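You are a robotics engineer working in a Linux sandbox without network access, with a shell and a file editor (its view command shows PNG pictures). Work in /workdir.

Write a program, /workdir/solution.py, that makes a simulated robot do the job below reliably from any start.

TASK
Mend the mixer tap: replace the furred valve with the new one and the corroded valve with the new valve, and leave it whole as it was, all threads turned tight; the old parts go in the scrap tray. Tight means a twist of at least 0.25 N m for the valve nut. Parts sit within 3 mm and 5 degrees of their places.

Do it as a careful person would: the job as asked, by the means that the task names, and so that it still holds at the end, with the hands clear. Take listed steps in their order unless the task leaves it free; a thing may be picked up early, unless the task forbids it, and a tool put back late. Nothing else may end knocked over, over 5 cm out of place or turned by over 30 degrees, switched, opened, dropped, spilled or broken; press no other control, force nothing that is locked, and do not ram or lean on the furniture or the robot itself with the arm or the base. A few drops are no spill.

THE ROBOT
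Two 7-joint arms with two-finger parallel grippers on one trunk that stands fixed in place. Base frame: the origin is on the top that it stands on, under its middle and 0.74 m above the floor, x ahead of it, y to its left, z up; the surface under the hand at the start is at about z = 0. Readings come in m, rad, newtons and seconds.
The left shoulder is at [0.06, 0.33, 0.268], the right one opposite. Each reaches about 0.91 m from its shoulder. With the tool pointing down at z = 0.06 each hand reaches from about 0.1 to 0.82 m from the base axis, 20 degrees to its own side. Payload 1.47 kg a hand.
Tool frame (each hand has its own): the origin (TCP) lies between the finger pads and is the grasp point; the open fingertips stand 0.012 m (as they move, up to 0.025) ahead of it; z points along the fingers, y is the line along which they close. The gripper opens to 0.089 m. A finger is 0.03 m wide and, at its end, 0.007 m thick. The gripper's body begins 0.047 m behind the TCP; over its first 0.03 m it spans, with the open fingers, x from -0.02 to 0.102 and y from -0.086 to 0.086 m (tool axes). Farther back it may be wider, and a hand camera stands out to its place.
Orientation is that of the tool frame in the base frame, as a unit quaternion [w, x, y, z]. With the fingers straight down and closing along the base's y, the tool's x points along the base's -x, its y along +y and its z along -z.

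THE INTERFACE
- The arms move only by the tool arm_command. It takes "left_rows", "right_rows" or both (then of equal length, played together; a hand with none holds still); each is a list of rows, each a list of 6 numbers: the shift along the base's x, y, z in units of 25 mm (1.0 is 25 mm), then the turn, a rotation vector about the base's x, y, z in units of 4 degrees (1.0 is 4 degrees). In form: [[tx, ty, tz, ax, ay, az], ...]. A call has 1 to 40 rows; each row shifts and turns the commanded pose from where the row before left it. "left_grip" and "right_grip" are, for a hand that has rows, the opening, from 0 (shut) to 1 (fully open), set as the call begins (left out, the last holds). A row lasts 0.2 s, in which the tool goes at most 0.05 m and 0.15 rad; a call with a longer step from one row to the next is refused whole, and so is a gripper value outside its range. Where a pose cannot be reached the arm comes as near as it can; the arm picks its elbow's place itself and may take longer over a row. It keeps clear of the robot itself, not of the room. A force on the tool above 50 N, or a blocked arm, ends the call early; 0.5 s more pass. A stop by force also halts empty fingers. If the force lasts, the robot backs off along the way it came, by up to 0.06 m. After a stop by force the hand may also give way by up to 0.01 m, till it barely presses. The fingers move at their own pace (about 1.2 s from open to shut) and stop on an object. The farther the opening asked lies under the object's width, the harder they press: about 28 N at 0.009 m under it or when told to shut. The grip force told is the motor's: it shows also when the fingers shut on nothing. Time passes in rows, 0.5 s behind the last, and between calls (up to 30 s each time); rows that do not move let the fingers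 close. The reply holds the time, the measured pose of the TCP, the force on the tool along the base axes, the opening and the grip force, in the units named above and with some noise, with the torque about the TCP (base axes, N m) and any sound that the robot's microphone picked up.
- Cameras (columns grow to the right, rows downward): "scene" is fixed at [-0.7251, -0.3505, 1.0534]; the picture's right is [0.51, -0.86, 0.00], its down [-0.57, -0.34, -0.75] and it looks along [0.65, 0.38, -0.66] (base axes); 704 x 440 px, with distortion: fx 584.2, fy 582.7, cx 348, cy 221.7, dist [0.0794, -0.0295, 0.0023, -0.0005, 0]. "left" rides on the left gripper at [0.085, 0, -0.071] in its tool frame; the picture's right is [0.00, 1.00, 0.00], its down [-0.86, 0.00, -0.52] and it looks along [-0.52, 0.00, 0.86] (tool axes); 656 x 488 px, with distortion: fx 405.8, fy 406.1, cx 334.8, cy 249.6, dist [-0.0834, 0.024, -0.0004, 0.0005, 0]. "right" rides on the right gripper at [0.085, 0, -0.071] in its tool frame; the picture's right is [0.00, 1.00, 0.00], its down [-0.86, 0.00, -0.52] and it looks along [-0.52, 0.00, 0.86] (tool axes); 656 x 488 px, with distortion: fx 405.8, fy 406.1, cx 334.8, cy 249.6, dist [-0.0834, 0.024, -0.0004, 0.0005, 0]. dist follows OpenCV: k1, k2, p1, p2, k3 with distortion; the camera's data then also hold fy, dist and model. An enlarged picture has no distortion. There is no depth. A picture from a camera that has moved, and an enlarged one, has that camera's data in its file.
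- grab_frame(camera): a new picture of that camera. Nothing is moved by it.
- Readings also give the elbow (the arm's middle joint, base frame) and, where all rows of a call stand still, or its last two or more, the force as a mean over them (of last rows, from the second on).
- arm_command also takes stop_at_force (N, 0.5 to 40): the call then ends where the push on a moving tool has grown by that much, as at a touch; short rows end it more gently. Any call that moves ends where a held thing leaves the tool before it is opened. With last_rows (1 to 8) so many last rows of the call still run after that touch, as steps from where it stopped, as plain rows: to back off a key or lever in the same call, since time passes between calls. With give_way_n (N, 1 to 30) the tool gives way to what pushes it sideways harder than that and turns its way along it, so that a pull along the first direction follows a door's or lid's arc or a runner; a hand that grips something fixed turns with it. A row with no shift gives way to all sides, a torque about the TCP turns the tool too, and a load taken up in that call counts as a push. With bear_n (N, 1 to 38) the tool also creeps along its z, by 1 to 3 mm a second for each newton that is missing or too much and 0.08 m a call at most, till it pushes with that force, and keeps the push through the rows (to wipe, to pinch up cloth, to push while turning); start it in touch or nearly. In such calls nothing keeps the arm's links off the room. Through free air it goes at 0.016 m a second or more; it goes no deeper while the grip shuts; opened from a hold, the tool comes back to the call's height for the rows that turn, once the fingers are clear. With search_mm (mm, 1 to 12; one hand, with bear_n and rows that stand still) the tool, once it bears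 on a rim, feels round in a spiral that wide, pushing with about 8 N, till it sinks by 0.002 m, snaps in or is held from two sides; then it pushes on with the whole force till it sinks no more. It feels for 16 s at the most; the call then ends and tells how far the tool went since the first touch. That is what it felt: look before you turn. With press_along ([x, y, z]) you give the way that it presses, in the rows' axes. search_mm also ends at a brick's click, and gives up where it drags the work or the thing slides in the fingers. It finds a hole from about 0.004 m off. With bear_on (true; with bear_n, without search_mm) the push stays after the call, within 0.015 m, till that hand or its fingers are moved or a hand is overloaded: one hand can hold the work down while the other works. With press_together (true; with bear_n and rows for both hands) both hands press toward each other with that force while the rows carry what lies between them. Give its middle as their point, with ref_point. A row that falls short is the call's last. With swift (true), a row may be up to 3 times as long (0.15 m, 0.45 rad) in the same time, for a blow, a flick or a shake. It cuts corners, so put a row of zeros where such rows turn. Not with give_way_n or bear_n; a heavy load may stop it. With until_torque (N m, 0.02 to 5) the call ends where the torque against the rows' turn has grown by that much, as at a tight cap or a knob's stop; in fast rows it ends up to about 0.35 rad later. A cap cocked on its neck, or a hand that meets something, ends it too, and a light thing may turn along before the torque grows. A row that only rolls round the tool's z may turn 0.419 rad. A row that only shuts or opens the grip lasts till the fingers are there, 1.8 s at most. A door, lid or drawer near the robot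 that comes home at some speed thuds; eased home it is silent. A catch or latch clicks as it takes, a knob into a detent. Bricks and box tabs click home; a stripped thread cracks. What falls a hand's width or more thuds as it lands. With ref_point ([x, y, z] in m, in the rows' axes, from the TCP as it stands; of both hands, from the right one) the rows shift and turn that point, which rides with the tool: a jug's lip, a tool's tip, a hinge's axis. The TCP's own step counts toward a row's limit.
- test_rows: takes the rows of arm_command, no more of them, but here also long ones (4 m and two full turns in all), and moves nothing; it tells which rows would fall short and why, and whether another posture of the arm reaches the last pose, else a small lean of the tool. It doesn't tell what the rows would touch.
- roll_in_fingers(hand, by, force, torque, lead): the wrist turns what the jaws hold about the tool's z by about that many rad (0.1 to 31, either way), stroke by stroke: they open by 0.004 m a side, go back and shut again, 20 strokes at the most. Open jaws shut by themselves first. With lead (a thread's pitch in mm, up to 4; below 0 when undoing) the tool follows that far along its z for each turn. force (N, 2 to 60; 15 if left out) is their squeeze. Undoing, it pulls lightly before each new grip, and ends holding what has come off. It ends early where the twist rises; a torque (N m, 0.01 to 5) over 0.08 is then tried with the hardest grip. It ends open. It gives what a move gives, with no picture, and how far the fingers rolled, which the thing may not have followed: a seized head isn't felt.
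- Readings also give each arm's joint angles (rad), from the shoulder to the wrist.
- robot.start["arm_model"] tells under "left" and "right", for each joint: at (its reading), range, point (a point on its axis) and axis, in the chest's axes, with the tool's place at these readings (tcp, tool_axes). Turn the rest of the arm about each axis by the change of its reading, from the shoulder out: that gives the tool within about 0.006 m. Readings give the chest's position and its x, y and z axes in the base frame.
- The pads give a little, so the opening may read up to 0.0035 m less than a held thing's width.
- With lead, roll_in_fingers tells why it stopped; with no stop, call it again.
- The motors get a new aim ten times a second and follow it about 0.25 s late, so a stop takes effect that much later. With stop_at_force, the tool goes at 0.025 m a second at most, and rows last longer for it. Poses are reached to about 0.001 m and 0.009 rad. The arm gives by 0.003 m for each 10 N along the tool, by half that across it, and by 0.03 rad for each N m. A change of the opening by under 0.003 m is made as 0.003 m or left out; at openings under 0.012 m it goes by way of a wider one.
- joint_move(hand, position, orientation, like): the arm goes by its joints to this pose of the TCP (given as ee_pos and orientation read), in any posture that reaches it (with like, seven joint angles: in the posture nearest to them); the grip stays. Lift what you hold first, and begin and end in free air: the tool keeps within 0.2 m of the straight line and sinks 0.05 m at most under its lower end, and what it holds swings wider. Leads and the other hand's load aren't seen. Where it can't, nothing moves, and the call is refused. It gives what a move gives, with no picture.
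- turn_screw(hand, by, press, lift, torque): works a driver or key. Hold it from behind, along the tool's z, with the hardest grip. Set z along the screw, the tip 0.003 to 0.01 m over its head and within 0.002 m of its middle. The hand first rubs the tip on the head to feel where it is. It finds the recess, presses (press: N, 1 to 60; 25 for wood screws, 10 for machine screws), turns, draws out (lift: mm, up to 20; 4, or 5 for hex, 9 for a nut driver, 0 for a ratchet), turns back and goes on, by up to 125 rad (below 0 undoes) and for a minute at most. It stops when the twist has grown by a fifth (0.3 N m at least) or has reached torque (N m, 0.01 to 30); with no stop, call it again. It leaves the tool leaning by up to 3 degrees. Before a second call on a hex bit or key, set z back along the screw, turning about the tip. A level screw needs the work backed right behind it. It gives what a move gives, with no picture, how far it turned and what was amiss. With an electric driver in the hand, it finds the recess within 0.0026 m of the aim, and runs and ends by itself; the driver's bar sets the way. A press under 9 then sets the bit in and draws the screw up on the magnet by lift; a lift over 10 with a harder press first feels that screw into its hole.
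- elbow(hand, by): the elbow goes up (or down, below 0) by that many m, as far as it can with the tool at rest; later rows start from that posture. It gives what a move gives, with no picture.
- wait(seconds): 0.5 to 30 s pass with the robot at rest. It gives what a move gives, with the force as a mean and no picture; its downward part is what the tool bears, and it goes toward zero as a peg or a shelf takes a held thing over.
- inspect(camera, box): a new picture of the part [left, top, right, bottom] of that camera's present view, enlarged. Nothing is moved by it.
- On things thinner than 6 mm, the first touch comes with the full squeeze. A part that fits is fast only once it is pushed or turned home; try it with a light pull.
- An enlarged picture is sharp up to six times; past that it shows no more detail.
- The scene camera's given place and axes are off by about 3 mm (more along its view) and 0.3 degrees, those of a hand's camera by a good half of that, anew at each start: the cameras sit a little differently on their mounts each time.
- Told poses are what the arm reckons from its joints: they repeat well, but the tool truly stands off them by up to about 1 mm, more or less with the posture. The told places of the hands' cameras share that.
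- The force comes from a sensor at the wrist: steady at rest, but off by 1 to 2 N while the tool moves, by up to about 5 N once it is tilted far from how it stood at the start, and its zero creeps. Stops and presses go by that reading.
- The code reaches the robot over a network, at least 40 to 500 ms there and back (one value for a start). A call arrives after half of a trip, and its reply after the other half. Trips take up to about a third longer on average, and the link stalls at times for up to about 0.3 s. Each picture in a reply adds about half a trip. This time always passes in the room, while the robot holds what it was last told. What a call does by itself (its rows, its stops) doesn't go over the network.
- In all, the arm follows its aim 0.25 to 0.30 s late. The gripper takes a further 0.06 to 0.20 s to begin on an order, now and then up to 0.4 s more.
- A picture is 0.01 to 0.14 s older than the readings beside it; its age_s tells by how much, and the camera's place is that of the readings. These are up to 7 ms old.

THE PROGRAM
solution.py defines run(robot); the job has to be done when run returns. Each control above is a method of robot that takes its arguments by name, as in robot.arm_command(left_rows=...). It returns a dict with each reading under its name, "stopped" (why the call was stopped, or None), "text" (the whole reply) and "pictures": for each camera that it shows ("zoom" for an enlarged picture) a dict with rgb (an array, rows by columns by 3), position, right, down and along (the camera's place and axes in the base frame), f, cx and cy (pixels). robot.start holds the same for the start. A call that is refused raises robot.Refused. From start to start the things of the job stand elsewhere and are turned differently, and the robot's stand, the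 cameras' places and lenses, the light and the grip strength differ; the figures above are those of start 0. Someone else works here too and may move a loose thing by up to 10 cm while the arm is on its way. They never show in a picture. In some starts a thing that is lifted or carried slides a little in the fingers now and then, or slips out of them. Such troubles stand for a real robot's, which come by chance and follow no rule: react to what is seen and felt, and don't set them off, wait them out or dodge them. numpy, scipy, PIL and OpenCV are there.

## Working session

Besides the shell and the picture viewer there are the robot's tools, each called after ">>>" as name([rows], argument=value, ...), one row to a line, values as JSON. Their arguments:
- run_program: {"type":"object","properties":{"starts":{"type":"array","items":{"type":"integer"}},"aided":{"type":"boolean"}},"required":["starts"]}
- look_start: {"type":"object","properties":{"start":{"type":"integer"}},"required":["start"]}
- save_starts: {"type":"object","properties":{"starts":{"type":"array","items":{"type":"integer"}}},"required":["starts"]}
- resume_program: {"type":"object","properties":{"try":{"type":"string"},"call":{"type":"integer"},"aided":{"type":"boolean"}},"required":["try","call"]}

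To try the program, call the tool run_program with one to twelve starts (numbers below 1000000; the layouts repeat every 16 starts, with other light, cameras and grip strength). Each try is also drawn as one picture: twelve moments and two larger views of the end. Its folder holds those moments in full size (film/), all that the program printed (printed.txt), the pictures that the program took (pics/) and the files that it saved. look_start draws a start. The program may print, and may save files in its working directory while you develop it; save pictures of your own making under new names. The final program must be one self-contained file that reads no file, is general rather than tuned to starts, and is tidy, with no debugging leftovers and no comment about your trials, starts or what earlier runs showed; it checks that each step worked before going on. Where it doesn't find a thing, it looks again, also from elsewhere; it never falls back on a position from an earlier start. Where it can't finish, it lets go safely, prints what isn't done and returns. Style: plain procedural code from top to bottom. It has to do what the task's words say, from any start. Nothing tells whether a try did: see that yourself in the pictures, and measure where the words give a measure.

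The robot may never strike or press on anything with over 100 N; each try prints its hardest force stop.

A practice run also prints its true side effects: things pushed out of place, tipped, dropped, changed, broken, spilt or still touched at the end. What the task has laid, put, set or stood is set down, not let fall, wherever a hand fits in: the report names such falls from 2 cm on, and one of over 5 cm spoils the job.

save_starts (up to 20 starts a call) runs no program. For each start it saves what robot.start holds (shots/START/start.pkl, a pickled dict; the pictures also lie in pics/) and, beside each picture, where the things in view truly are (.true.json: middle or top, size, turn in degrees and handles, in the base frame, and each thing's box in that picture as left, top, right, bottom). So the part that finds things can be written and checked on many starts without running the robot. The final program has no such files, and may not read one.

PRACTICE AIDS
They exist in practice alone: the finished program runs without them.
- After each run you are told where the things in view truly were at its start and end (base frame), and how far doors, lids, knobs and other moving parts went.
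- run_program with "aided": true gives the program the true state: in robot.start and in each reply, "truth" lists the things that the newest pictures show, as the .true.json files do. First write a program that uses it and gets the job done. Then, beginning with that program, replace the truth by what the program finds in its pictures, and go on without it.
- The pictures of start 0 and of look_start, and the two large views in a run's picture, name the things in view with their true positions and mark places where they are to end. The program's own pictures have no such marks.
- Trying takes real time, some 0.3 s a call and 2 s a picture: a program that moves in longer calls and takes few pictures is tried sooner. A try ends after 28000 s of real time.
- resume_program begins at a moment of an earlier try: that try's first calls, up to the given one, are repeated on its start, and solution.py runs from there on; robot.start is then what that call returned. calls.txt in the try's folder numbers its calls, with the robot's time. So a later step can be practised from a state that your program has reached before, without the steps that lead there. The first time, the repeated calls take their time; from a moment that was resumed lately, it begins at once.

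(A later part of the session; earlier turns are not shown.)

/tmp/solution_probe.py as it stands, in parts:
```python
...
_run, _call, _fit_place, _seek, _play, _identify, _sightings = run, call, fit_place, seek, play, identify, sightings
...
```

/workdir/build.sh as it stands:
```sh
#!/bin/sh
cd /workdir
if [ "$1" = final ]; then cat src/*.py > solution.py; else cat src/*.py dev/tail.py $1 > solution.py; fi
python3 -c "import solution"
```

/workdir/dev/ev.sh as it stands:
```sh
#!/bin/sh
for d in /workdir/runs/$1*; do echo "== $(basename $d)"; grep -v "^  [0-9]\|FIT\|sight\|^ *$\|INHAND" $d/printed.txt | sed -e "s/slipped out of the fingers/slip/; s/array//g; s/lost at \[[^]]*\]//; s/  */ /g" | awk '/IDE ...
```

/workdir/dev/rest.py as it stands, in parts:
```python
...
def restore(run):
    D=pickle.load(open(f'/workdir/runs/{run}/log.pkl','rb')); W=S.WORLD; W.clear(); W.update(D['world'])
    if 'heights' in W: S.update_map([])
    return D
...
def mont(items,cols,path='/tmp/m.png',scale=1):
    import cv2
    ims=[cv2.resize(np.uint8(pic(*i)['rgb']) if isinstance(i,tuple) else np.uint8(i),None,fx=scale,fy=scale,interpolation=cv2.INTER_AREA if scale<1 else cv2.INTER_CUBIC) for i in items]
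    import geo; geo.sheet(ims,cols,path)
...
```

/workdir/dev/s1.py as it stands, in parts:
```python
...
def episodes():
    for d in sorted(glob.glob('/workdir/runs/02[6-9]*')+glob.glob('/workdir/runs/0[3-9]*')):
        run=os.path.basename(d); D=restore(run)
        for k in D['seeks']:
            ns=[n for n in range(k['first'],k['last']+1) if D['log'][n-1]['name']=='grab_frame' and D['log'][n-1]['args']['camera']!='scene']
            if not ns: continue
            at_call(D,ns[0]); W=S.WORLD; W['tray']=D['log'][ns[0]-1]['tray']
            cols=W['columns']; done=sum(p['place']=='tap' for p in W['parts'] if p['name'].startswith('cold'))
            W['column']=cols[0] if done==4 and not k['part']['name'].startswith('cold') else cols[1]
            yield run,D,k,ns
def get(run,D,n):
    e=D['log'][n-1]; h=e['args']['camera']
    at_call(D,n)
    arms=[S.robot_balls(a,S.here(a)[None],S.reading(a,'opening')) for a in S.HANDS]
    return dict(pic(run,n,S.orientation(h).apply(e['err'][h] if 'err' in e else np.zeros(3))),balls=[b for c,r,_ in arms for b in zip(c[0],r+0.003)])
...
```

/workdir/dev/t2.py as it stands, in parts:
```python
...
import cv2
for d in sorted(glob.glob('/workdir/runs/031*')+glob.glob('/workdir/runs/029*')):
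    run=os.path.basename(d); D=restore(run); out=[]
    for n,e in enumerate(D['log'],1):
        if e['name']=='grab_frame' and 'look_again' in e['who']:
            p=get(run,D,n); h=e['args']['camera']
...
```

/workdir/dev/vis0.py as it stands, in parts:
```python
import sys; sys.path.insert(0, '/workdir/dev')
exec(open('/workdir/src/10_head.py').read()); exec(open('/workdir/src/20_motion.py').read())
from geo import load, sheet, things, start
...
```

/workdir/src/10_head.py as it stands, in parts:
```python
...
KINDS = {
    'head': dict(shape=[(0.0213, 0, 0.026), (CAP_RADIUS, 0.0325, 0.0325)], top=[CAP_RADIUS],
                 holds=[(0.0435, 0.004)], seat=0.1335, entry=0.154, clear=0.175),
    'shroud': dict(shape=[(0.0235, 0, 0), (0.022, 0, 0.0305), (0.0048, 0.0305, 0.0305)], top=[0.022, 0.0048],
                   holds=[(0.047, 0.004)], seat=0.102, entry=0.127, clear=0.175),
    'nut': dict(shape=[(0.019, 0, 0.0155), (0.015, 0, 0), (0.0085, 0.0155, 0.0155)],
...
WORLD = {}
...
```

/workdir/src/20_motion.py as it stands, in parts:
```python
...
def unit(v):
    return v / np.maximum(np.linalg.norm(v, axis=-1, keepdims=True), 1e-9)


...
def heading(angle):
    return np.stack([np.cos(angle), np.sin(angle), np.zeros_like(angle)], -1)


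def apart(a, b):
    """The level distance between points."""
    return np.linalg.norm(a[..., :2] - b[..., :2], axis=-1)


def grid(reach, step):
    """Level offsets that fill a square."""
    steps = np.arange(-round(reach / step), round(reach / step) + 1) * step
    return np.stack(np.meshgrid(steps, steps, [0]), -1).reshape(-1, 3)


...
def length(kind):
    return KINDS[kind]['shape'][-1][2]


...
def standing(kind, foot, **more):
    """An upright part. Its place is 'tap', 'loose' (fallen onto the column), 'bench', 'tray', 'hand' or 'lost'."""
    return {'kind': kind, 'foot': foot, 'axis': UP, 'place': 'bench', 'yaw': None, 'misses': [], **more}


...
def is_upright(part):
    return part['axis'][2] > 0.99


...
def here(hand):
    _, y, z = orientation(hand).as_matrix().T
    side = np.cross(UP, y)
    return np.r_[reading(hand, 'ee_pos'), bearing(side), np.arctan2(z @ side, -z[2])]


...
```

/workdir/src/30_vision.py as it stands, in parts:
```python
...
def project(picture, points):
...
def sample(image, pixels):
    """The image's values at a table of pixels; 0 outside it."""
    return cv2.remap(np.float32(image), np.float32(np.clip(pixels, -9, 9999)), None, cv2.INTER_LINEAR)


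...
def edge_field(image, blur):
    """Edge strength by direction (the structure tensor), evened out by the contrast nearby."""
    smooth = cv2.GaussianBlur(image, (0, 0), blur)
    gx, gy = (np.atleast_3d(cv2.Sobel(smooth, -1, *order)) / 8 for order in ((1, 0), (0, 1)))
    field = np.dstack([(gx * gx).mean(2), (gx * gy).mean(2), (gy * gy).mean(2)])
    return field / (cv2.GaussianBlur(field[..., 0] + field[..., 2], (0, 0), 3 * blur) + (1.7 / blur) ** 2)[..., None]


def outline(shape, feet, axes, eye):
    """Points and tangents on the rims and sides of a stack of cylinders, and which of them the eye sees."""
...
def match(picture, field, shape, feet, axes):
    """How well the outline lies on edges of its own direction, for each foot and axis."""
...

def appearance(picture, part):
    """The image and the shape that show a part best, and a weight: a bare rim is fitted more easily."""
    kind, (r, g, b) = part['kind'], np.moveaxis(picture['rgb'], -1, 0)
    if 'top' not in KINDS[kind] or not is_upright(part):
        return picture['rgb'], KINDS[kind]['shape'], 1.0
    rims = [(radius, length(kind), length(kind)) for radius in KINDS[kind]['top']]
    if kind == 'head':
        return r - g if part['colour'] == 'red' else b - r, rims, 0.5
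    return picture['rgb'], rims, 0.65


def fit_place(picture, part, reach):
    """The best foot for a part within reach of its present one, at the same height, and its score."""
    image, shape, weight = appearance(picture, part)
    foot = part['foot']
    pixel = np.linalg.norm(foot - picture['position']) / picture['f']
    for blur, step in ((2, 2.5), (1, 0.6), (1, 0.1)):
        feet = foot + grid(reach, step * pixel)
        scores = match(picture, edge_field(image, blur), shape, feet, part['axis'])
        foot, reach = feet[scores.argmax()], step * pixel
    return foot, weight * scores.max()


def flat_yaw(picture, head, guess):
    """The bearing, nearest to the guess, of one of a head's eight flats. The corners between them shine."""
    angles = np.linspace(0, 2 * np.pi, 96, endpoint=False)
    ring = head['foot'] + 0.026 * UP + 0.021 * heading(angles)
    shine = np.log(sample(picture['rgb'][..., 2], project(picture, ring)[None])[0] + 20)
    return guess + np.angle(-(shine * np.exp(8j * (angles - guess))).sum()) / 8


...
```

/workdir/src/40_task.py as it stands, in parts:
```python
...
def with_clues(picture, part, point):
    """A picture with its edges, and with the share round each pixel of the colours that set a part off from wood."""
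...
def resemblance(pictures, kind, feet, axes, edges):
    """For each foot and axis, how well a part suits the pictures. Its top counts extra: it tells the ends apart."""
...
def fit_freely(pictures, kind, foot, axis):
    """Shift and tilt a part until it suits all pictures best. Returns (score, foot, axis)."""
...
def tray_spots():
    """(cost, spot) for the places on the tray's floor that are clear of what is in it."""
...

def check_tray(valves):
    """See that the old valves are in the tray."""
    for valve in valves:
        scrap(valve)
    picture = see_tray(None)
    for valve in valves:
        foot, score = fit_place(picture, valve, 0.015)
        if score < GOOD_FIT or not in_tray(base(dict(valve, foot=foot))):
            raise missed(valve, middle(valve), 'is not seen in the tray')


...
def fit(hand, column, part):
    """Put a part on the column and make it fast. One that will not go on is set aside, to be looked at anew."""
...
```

```bash
cd /workdir && python3 - <<'E'
import re
p='src/30_vision.py'; s=open(p).read()
old=s[s.index('def appearance(picture, part):'):s.index('def flat_yaw(')]
new='''def appearance(picture, part):
    """The image and the shapes that show a part best, and a weight: a bare rim is fitted more easily.

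    Rims come in three sizes, since the camera may stand nearer or farther than it is told to.
    """
    kind, (r, g, b) = part['kind'], np.moveaxis(picture['rgb'], -1, 0)
    if 'top' not in KINDS[kind] or not is_upright(part):
        return picture['rgb'], [KINDS[kind]['shape']], 1.0
    rims = [[(size * radius, length(kind), length(kind)) for radius in KINDS[kind]['top']] for size in (0.965, 1, 1.035)]
    if kind == 'head':
        return r - g if part['colour'] == 'red' else b - r, rims, 0.5
    return picture['rgb'], rims, 0.6


def fit_place(picture, part, reach):
    """The best foot for a part within reach of its present one, at the same height, and its score."""
    image, shapes, weight = appearance(picture, part)
    rough, fine, fits = edge_field(image, 2), edge_field(image, 1), []
    pixel = np.linalg.norm(part['foot'] - picture['position']) / picture['f']
    for shape in shapes:
        foot, near = part['foot'], reach
        for field, step in ((rough, 2.5), (fine, 0.6), (fine, 0.1)):
            feet = foot + grid(near, step * pixel)
            scores = match(picture, field, shape, feet, part['axis'])
            foot, near = feet[scores.argmax()], step * pixel
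        fits.append((foot, weight * scores.max()))
    return max(fits, key=lambda fit: fit[1])


'''
s=s.replace(old,new); open(p,'w').write(s)
p='src/10_head.py'; s=open(p).read()
s=s.replace("top=[0.022, 0.0048]","top=[0.0215, 0.0046]"); open(p,'w').write(s)
E
./build.sh; cd dev; cat > t4.py <<'E'
from s1 import *
import cv2,time
true={'shroud':[],'head':[]}; false={'shroud':[],'head':[]}; tray=[]; empty=[]; capr=[]
for d in sorted(glob.glob('/workdir/runs/031*')):
    run=os.path.basename(d); D=restore(run); out=[]
    for n,e in enumerate(D['log'],1):
        if e['name']=='grab_frame' and 'look_again' in e['who']:
            p=get(run,D,n); h=e['args']['camera']
            if abs(S.here(h)[4])>0.1: continue
            part=min((q for q in S.WORLD['parts'] if q['place']=='bench'),key=lambda q:S.apart(q['foot'],S.here(h)))
            for kind in true:
                if part['kind']==kind:
                    if S.is_upright(part): t0=time.time(); true[kind].append(S._fit_place(p,part,0.025)[1]); dt=time.time()-t0
                else: false[kind].append((S._fit_place(p,S.standing(kind,part['foot']*[1,1,0],colour='blue'),0.025)[1],part['kind']))
            if part['kind']=='head' and S.is_upright(part):
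                f,s=S._fit_place(p,part,0.025); im=S.appearance(p,part)[0]
                field=S.edge_field(im,1); feet=f+S.grid(0.001,0.0001); rs=np.arange(0.0102,0.0122,0.0001)
                capr.append(1000*rs[np.argmax([S.match(p,field,[(r,0.0325,0.0325)],feet,S.UP).max() for r in rs])])
        if e['name']=='grab_frame' and 'check_tray' in e['who']:
            p=get(run,D,n)
            for q in S.WORLD['parts']:
                if q['place']=='tray': tray.append(S._fit_place(p,q,0.015)[1])
            for c,spot in S.tray_spots(): empty.append(S._fit_place(p,S.standing('valve',spot),0.01)[1])
for k in true: print(k,np.sort(true[k]).round(2),'FALSE',[(round(float(a),2),b) for a,b in sorted(false[k])[-8:]])
print('cap r',np.sort(capr).round(1),dt); print('tray',np.sort(tray).round(2),'empty',np.sort(empty).round(2))
E
python3 t4.py
```

```text
shroud [0.68 0.71 0.77 0.77 0.77 0.77 0.78 0.78 0.79 0.8  0.81 0.82 0.83 0.84 0.84 0.84 0.85 0.87 0.87 0.87 0.87 0.88 0.9  0.9  0.9  0.91 0.91 0.92 0.93 0.97] FALSE [(0.34, 'head'), (0.34, 'nut'), (0.34, 'nut'), (0.35, 'nut'), (0.35, 'nut'), (0.35, 'nut'), (0.37, 'nut'), (0.37, 'nut')]
head [0.64 0.66 0.68 0.69 0.69 0.7  0.7  0.7  0.7  0.7  0.71 0.71 0.71 0.71 0.72 0.72 0.72 0.72 0.72 0.72 0.72 0.73 0.74 0.74 0.75 0.75] FALSE [(0.37, 'valve'), (0.38, 'valve'), (0.39, 'valve'), (0.39, 'valve'), (0.4, 'valve'), (0.4, 'valve'), (0.41, 'valve'), (0.44, 'valve')]
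cap r [10.7 10.9 11.  11.  11.1 11.1 11.1 11.2 11.2 11.2 11.2 11.2 11.3 11.3 11.3 11.3 11.3 11.3 11.4 11.4 11.4 11.4 11.4 11.4 11.5 11.5] 0.038281917572021484
tray [0.41 0.41 0.41 0.42 0.43 0.45 0.48 0.49 0.53 0.55 0.59 0.61 0.62 0.64 0.64 0.65 0.66 0.67 0.67 0.68 0.68 0.76 0.78 0.82] empty [-0.03  0.01  0.04  0.07  0.08  0.1   0.13  0.13  0.13  0.13  0.14  0.15  0.15  0.15  0.15  0.15  0.16  0.16  0.16  0.18  0.18  0.19  0.19  0.2   0.21  0.21  0.23  0.25  0.32  0.41]
```

```bash
cd /workdir && cat dev/mock.py | head -80; grep -n "stops\|jaw_gap" src/*.py | wc -l; grep -n "jaw_gap" src/*.py | cut -c1-150
```

```text
import pickle,sys,time,types,numpy as np,glob
from scipy.spatial.transform import Rotation as R
S=types.ModuleType('S'); exec(compile(''.join(open(f).read() for f in sorted(glob.glob('/workdir/src/*.py'))),'solution.py','exec'),S.__dict__)
np.set_printoptions(suppress=True,precision=3,linewidth=200)
class Robot:
    class Refused(Exception): pass
    def __init__(s,start): s.start=start; s.now={k:v for k,v in start.items() if k.startswith(('left','right'))}; s.n=0; s.rows=0; s.maxz=[]
    def rep(s,text=''): s.n+=1; return dict(s.now,text=text,stopped=None)
    def put(s,h,p,q):
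        s.now[h+'_ee_pos']=list(p); s.now[h+'_orientation']=list(np.roll(q.as_quat(),1)); S.WORLD['now'].update(s.now)
        s.now[h+'_joint angles']=list(S.posture(h,S.here(h)[None])[0][0])
    def arm_command(s,**a):
        h='left' if 'left_rows' in a else 'right'; p=np.array(s.now[h+'_ee_pos']); q=R.from_quat(np.roll(s.now[h+'_orientation'],-1))
        for r in a[h+'_rows']:
            assert np.linalg.norm(r[:3])*0.025<=0.05 and (np.radians(4*np.linalg.norm(r[3:]))<=0.15 or (np.linalg.norm(r[3:5])<0.3 and np.radians(4*abs(r[5]))<0.41)),r
            p=p+0.025*np.array(r[:3]); q=R.from_rotvec(np.radians(4*np.array(r[3:])))*q; s.rows+=1
        if h+'_grip' in a: s.now[h+'_opening']=a[h+'_grip']*0.089 or s.width
        s.put(h,p,q); return s.rep()
    def joint_move(s,hand,position,orientation,like): s.put(hand,position,R.from_quat(np.roll(orientation,-1))); return s.rep()
    def test_rows(s,**a): return s.rep('every row is in reach')
def wrap(name,pre=None,post=None):
    f=getattr(S,name)
    def g(*a,**k):
        if pre: pre(*a,**k)
        r=f(*a,**k)
        if post: post(r,*a,**k)
        return r
    setattr(S,name,g)
def setup(s):
    D=pickle.load(open(f'/workdir/runs/024_start{s}/log.pkl','rb')); W=S.WORLD; W.clear(); w=D['world']; rb=Robot(D['start'])
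    W.update(robot=rb,now=dict(rb.now),parts=[],columns=[],held={},dice=np.random.default_rng(0),camera_error={h:np.zeros(3) for h in S.HANDS},**{k:w[k] for k in ('tap_origin','tap_yaw','tray','heights','bare')})
    S.list_columns(); S.update_map([])
    first=next(e for e in D['log'] if e.get('parts') and 'measure_column' in e['who'])
    for p in first['parts']:
        if p['name']=='new valve': W['parts'].append(S.standing('valve',p['foot'],name='new valve'))
    rb.now.update({k:v for k,v in first['reply'].items() if k.startswith(('left','right'))}); W['now'].update(rb.now)
    return rb
S.snap=lambda h:None; S.look_again=lambda h,p:None; S.bare_reach=lambda *a:np.ones((1,1)); S.see_tray=lambda p:None
S.map_round=lambda p:None; S.fit_place=lambda pic,part,r:(part['foot'],2); S.flat_yaw=lambda p,h,g:g; S.press_cap=lambda *a:None; S.holds_fast=lambda *a:True
def _sd(hand,column):
    del S.WORLD['held'][hand]; column['nut'].update(place='tap',foot=S.seat_point(column,'nut')); S.straight(hand,S.hovering('nut',S.here(hand))); return True
S.screw_down=_sd
wrap('close_on',pre=lambda h,p,pose,w:setattr(S.WORLD['robot'],'width',w))
wrap('unscrew',pre=lambda h,c:(setattr(S.WORLD['robot'],'width',0.0385),print(' stroke %.0f'%np.degrees(np.ptp(S.turning_yaws(h,c))),end='')))
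wrap('pick_up',post=lambda g,part,*a:print(' | %s %s c%.0f s%d%s'%(part['name'],g['hand'][0],g['cost'],g['stops'],'' if not any(g['style']) else ' (%.0f,%d,%g)'%(np.degrees(g['style'][0]),*g['style'][1:])),end=''))
wrap('let_go',pre=lambda h,place,z:place=='bench' and print(' ->%s'%S.here(h)[:2].round(2),end=''))
wrap('route',post=lambda r,h,g,*a:r is None and print(' NOROUTE',h[0],g,end=''))
if __name__=='__main__':
  for s in map(int,sys.argv[1:]):
    t=time.time(); rb=setup(s); print('\n==',s,end='')
    try:
        for c in S.WORLD['columns']: S.mend(c)
        for h in S.HANDS: S.stand_back(h)
    except S.Trouble as e: print('\nTROUBLE',e)
    print('\n  calls',rb.n,'rows',rb.rows,'%.0f s'%(time.time()-t))
33
src/20_motion.py:297:            set_jaws(hand, jaw_gap(part['kind']))
src/20_motion.py:324:def jaw_gap(kind):
src/40_task.py:41:    above = clearances(hand, hovering(kind, poses), jaw_gap(kind), sight, spare=spot)
src/40_task.py:42:    cost = (cramp(clearances(hand, poses, jaw_gap(kind), spare=spot))
src/40_task.py:43:            + cramp(clearances(hand, lifted(kind, spot, poses), jaw_gap(kind), spare=spot))
src/40_task.py:134:        set_jaws(hand, jaw_gap(part['kind']))
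src/40_task.py:158:            if travel(grip['hand'], hovering(kind, pose), jaw_gap(kind), then=[pose, lifted(kind, base(part), pose)]):
src/40_task.py:208:    set_jaws(hand, jaw_gap(part['kind']))
src/40_task.py:446:    cost = cramp(clearances(hand, poses, jaw_gap('nut'), spare=column['axis']))
src/40_task.py:477:        if travel(hand, hovering('head', pose), jaw_gap('head')):
src/40_task.py:516:    pose = next((pose for pose in poses if travel(hand, hovering('nut', pose), jaw_gap('nut'), then=[pose])), None)
src/40_task.py:581:            set_jaws(hand, jaw_gap('nut'))
src/40_task.py:606:    set_jaws(hand, jaw_gap('head'))
src/40_task.py:615:    set_jaws(hand, jaw_gap('head'))
```

```bash
cd /workdir && sh dev/ev.sh 030 | cut -c1-230 | tail -50
```

```text
D the hot head slip | id0.85  -> bench [ 0.3713 -0.1493 0.0213] tilt 90 truth ('hot tap head', [0.371, -0.148, 0.022], 90, 13.0)
D the hot shroud slip | id0.36 id1.01  -> bench [ 0.5564 -0.1379 0.0152] tilt 0 truth ('tap shroud', [0.556, -0.139, 0.015], 0, -6.0)
the hot nut slip | id0.82  -> bench [0.3486 0.1111 0.0078] tilt 180 truth ('valve nut', [0.347, 0.11, 0.008], 180, 101.0)
D the hot valve slip |  -> loose [ 0.2062 -0.1095 0.121 ] tilt 0 truth ('new valve', [0.27, -0.134, 0.033], 0, -26.0)
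D the hot nut slip | id1.39  -> bench [ 0.3702 -0.0241 0.0078] tilt 0 truth ('valve nut', [0.369, -0.025, 0.008], 0, -42.0)
the hot head did not go home | id0.94  -> bench [ 0.3495 -0.0608 0.0162] tilt 0 truth ('hot tap head', [0.35, -0.061, 0.016], 0, -135.0)
D the cold head slip |  -> loose [ 0.2066 -0.2895 0.1498] tilt 0 truth ('cold tap head', [0.205, -0.29, 0.151], 0, -94.0)
the cold shroud was not between the fingers |  -> loose [ 0.2066 -0.2895 0.1172] tilt 0 truth ('tap shroud', [0.205, -0.29, 0.117], 0, -90.0)
D the cold shroud slip |  -> loose [ 0.2066 -0.2895 0.1172] tilt 0 truth ('tap shroud', [0.205, -0.29, 0.117], 0, -96.0)
D the cold nut slip |  -> loose [ 0.2066 -0.2895 0.116 ] tilt 0 truth None
the cold nut slip | id1.40  -> bench [0.3371 0.0245 0.0078] tilt 0 truth ('valve nut', [0.337, 0.024, 0.008], 0, 14.0)
D the cold valve slip |  -> loose [ 0.2066 -0.2895 0.121 ] tilt 0 truth ('new valve', [0.21, 0.177, 0.033], 0, -136.0)
the cold valve was not between the fingers |  -> loose [ 0.2066 -0.2895 0.121 ] tilt 0 truth ('new valve', [0.21, 0.177, 0.033], 0, -136.0)
the cold valve was not between the fingers | id0.45 id0.62  -> bench [ 0.3567 -0.2887 0.0314] tilt 90 truth ('furred valve', [0.272, -0.543, 0.037], 0, 43.0)
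not finished: the cold valve cannot be reached | cpu 150 | 

== 030_start55
D the hot head slip | id1.10  -> bench [0.3469 0.031 0.0162] tilt 0 truth ('hot tap head', [0.349, 0.033, 0.016], 0, -89.0)
D the hot shroud slip |  -> loose [ 0.2039 -0.0107 0.1172] tilt 0 truth ('tap shroud', [0.205, -0.01, 0.117], 0, -90.0)
D the hot nut slip | id0.94  -> bench [ 0.4216 -0.1442 0.0078] tilt 180 truth ('valve nut', [0.424, -0.142, 0.008], 180, 128.0)
D the hot valve slip | id0.68  -> bench [ 0.2367 -0.3791 0.0265] tilt 70 truth ('furred valve', [0.238, -0.379, 0.026], 70, 39.0)
D the new valve slip |  -> loose [ 0.2039 -0.0107 0.121 ] tilt 0 truth ('new valve', [0.205, -0.01, 0.121], 0, -131.0)
the cold head slip | id1.07  -> bench [0.3013 0.0001 0.0162] tilt 0 truth ('cold tap head', [0.302, 0.0, 0.016], 0, -59.0)
D the cold nut slip |  -> loose [ 0.2047 -0.1895 0.116 ] tilt 0 truth None
the cold nut was not between the fingers |  -> loose [ 0.2047 -0.1895 0.116 ] tilt 0 truth None
the cold nut was not between the fingers | id0.19 id0.41  -> bench [ 0.422 -0.0108 0.0337] tilt 0 truth ('valve nut', [0.421, -0.009, 0.021], 105, -153.0)
D the cold valve slip |  -> loose [ 0.2047 -0.1895 0.121 ] tilt 0 truth ('new valve', [0.205, -0.01, 0.121], 0, -131.0)
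the cold valve was not between the fingers |  -> loose [ 0.2047 -0.1895 0.121 ] tilt 0 truth ('new valve', [0.205, -0.01, 0.121], 0, -131.0)
the cold valve was not between the fingers | id0.43 id0.44 id0.26 id0.57  -> bench [ 0.641 -0.2088 0.012 ] tilt 90 truth ('corroded valve', [0.642, -0.208, 0.012], 90, 14.0)
D the new valve slip | id0.66  -> bench [0.0281 0.1078 0.033 ] tilt 0 truth ('new valve', [0.029, 0.108, 0.033], 0, -29.0)
the cold nut is not where it was | id0.48 id0.49  -> bench [ 0.4242 -0.0101 0.0334] tilt 20 truth None
the cold nut is not where it was | id0.54 id0.38  -> loose [ 0.203 -0.1921 0.1179] tilt 11 truth ('valve nut', [0.421, -0.009, 0.021], 105, -153.0)
the cold nut was not between the fingers | id0.38 id0.41  -> bench [ 0.4218 -0.014 0.0301] tilt 0 truth ('valve nut', [0.421, -0.009, 0.021], 105, -153.0)
the cold nut is not where it was | id0.54 id0.41  -> bench [ 0.4253 -0.0086 0.0318] tilt 40 truth ('valve nut', [0.421, -0.009, 0.021], 105, -153.0)
the cold nut is not where it was | id0.47 id0.45 id0.36 id0.40 id0.13  -> lost [ 0.4253 -0.0086 0.0318] tilt 40 truth None
not finished: the cold nut was not found again | cpu 302 | 

== 030_start65
D the hot shroud slip | id0.85  -> bench [0.3484 0.0028 0.0152] tilt 180 truth ('tap shroud', [0.35, 0.004, 0.016], 180, 80.0)
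D the hot nut slip |  -> loose [ 0.2042 -0.11 0.116 ] tilt 0 truth None
the hot nut was not between the fingers |  -> loose [ 0.2042 -0.11 0.116 ] tilt 0 truth None
the hot nut was not between the fingers | id1.44  -> bench [ 0.3084 -0.1017 0.0078] tilt 0 truth None
D the hot valve slip |  -> loose [ 0.2042 -0.11 0.121 ] tilt 0 truth ('new valve', [0.27, -0.134, 0.033], 0, -26.0)
D the new valve slip | id0.72  -> bench [ 0.272 -0.1113 0.033 ] tilt 0 truth ('new valve', [0.27, -0.134, 0.033], 0, -26.0)
D the hot head slip |  -> loose [ 0.2042 -0.11 0.1498] tilt 0 truth ('hot tap head', [0.205, -0.11, 0.151], 0, -91.0)
D the cold shroud slip |  -> loose [ 0.2041 -0.2899 0.1172] tilt 0 truth ('tap shroud', [0.205, -0.29, 0.117], 0, -93.0)
D the cold valve slip | id0.60 id0.29  -> bench [ 0.2945 -0.5982 0.0284] tilt 66 truth ('corroded valve', [0.292, -0.598, 0.028], 66, 9.0)
D the new valve slip |  -> loose [ 0.2041 -0.2899 0.121 ] tilt 0 truth ('new valve', [0.205, -0.29, 0.121], 0, -92.0)
cpu 129 | 
```

```bash
cd /workdir/dev && tail -40 ../runs/030_start49/printed.txt | cut -c1-150 | grep -v "^ *$" | tail -22; cat > t5.py <<'E'
from s1 import *
ims=[]
for run in ('030_start49','030_start55'):
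    D=restore(run); k=D['seeks'][-1 if run.endswith('49') else -2]
    ns=[n for n in range(k['first'],k['last']+1) if D['log'][n-1]['name']=='grab_frame']
    print(ns)
    for n in ns[-3:]: ims.append(get(run,D,n)['rgb'])
mont(ims,3,scale=0.7)
E
python3 t5.py
```

```text
  775 r 1450 5 [0.2071 -0.2450 0.2953 90 16] j3 -0.15 F[-0.4 -0.2 0.1] Tz -0.02 op 0.0888 g 0 travel<view<search<seek head pan, tilt: [-0.578, 1.168] 
  776 pic right snap<view<search<seek
   sight 0.33[ 0.37 -0.31  0.01] 0.26[ 0.18 -0.14  0.12] 0.23[ 0.03 -0.28  0.02] 0.16[ 0.11 -0.29  0.02]
  778 r 1458 7 [0.3201 -0.1799 0.3495 90 0] j3 0.04 F[-0.7 -0.2 0.5] Tz -0.01 op 0.0888 g 0 retire<make_room<travel<view head pan, tilt: [-0.578, 1.16
  779 r 1460 JM [0.3560 -0.3812 0.3496 50 -0] j3 -0.01 F[-0.5 -0.1 0.1] Tz -0.01 op 0.0888 g 0 retire<make_room<travel<view head pan, tilt: [-0.578, 1
  780 r 1462 JM [0.2240 -0.5807 0.3502 3 0] j3 -0.00 F[-0.3 -0.4 0.0] Tz -0.01 op 0.0888 g 0 retire<make_room<travel<view head pan, tilt: [-0.578, 1.1
  781 r 1464 JM [-0.0100 -0.6214 0.3500 -43 0] j3 -0.05 F[-0.3 0.0 0.3] Tz -0.01 op 0.0888 g 0 retire<make_room<travel<view head pan, tilt: [-0.578, 1
  782 r 1467 JM [-0.1995 -0.4807 0.3499 -90 0] j3 -0.07 F[-0.4 -0.1 0.3] Tz 0.00 op 0.0888 g 0 retire<make_room<travel<view head pan, tilt: [-0.578, 1
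  784 r 1470 11 [-0.4419 -0.6198 0.3801 -90 0] j3 -0.11 F[-0.3 0.1 0.5] Tz -0.01 op 0.0888 g 0 retire<make_room<travel<view head pan, tilt: [-0.578, 1
  786 l 1480 40 [0.2082 -0.0470 0.3787 -180 -3] j3 -0.29 F[0.0 -0.9 0.1] Tz -0.01 op 0.0888 g 0 travel<view<search<seek head pan, tilt: [-0.578, 1.168
  787 l 1484 16 [0.3120 -0.3133 0.1215 -180 -14] j3 -0.28 F[0.1 -0.9 -0.1] Tz 0.03 op 0.0888 g 0 travel<view<search<seek head pan, tilt: [-0.578, 1.16
  788 pic left snap<view<search<seek
  790 l 1486 3 [0.3122 -0.3134 0.1220 -180 -14] j3 -0.29 F[0.0 -1.0 -0.1] Tz 0.03 op 0.0888 g 0 travel<view<search<seek head pan, tilt: [-0.578, 1.168
  791 pic left snap<view<search<seek
   IDENT 3 [ 0.368 -0.314  0.014] 0.62 (array([ 0.357, -0.289,  0.031]), array([-0.09,  1.  ,  0.  ]), 'bench')
   SEEK cold valve lost at [ 0.207 -0.289  0.   ] -> bench [ 0.3567 -0.2887  0.0314] tilt 90 truth ('furred valve', [0.272, -0.543, 0.037], 0, 43.0)
  793 l 1500 28 [0.3573 -0.2523 0.3951 -90 31] j3 -0.45 F[-0.2 -1.1 -0.2] Tz 0.01 op 0.0888 g 0 travel<view<map_round<go_over head pan, tilt: [-0.578,
  794 pic left snap<view<map_round<go_over
  796 l 1504 3 [0.3557 -0.2525 0.3947 -90 31] j3 -0.45 F[-0.1 -1.1 -0.2] Tz -0.01 op 0.0888 g 0 travel<view<map_round<go_over head pan, tilt: [-0.578,
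  797 pic left snap<view<map_round<go_over
not finished: the cold valve cannot be reached
cpu 150
[756, 759, 773, 776, 788, 791]
[1159, 1162, 1168, 1171, 1174, 1177, 1180, 1187, 1193, 1198, 1201, 1207, 1215, 1221, 1224, 1232, 1244, 1249, 1256, 1263, 1270, 1273, 1276]
```

View /tmp/m.png

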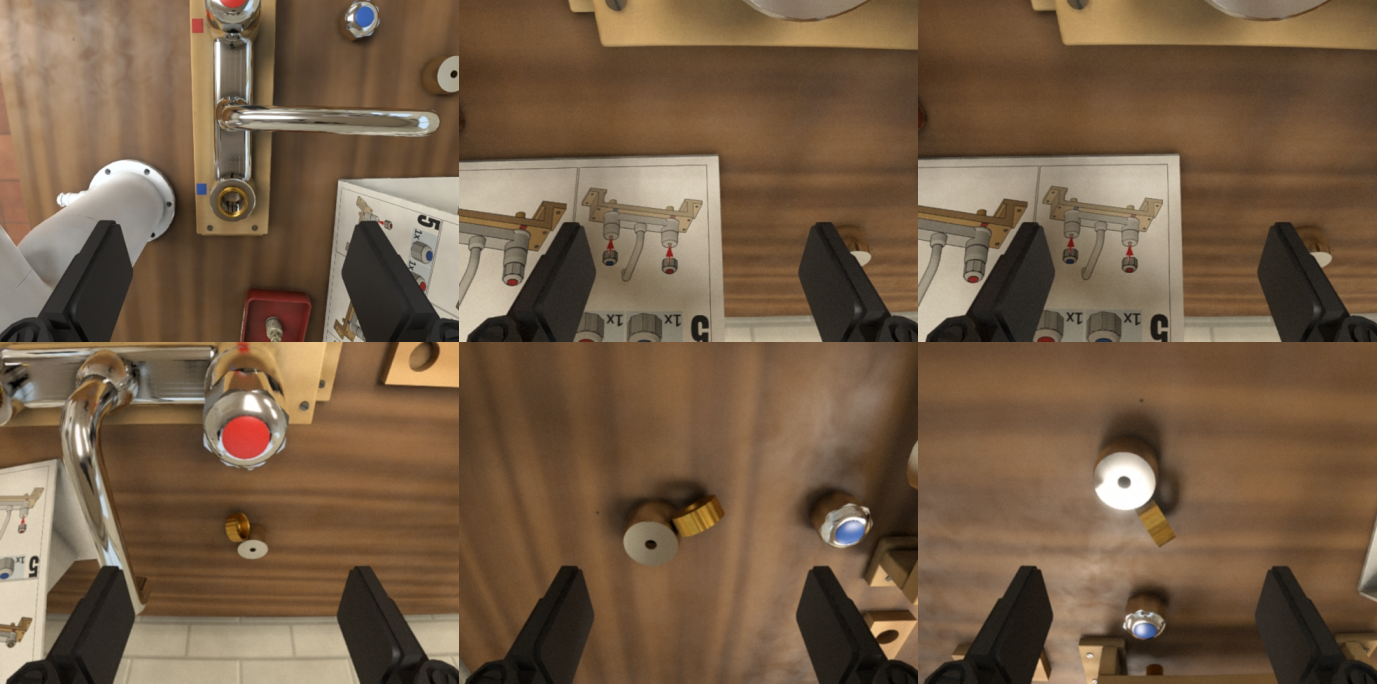

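```bash
cd /workdir/dev && cat > t6.py <<'E'
from s1 import *
import cv2
run='030_start55'; D=restore(run); W=S.WORLD; W['column']=W['columns'][1]
ims=[]
for k in D['seeks']:
  if k['part']['name']=='cold nut':
    ns=[n for n in range(k['first'],k['last']+1) if D['log'][n-1]['name']=='grab_frame']; print(ns)
part=dict(k['part']); tru=np.array([0.421,-0.009,0.021])
ns=[n for n in range(800,1280) if D['log'][n-1]['name']=='grab_frame' and np.linalg.norm(get(run,D,n)['position']-tru)<0.26 and np.abs(S.project(get(run,D,n),tru)-[330,250]).max()<90]
print(ns)
pics=[S.with_clues(get(run,D,n),part,tru) for n in ns[:6]]
best=[]
for yaw in np.radians(np.arange(0,360,15)):
    ax=S.unit(S.heading(yaw)*np.sin(np.radians(105))+np.cos(np.radians(105))*S.UP)
    best.append(S.fit_freely(pics,'nut',tru-0.00775*ax,ax))
s,f,a=max(best,key=lambda b:b[0]); print(s,f+0.00775*a,a)
for p in pics:
    print(S.resemblance([p],'nut',f[None],a[None],'fine'),S.match(p,p['fine'],S.KINDS['nut']['shape'],f[None],a[None]),S.sample(p['share'],S.project(p,f+0.012*a)[None,None]))
    pts,_,seen=S.outline(S.KINDS['nut']['shape'],f[None],a[None],p['position'])
    im=cv2.resize(np.uint8(p['rgb']),None,fx=4,fy=4,interpolation=cv2.INTER_CUBIC)
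    for q in S.project(p,pts[0][seen[0]]): cv2.circle(im,tuple(np.int32(q*4+1.5)),2,(0,255,0),-1)
    c=np.int32(S.project(p,tru)*4)
    ims.append(im[c[1]-220:c[1]+220,c[0]-220:c[0]+220])
mont(ims,3)
E
python3 t6.py
```

```text
[]
[]
[667, 673, 676, 681, 689, 697, 700, 703, 715, 722, 728, 733]
[1000, 1003, 1006, 1009, 1012, 1015, 1018, 1021, 1027]
[1046, 1049, 1052, 1055, 1061, 1064, 1072, 1075]
[1096, 1099, 1103, 1106, 1109, 1112, 1118, 1121, 1127, 1135, 1138, 1141]
[1159, 1162, 1168, 1171, 1174, 1177, 1180, 1187, 1193, 1198, 1201, 1207, 1215, 1221, 1224, 1232, 1244, 1249, 1256, 1263, 1270, 1273, 1276]
[1292, 1295, 1301, 1304, 1307, 1310, 1313, 1316, 1323, 1338, 1341, 1347, 1350, 1356, 1369, 1372, 1375, 1383, 1392, 1397, 1404, 1411, 1414, 1420, 1423, 1432, 1440, 1443, 1446, 1449, 1465, 1472, 1475, 1483, 1488, 1493, 1504, 1507, 1513, 1520, 1526, 1534, 1541, 1553, 1556, 1562]
[834, 997, 1018, 1021, 1043, 1072, 1075, 1109, 1112, 1156, 1273, 1276]
0.702750210095675 [ 0.421 -0.009  0.022] [ 0.469 -0.845 -0.258]
[0.649] [0.649] [[0.35]]
[0.772] [0.772] [[0.71]]
[0.839] [0.839] [[0.672]]
[0.661] [0.661] [[0.818]]
[0.517] [0.517] [[0.833]]
[0.779] [0.779] [[0.749]]
```

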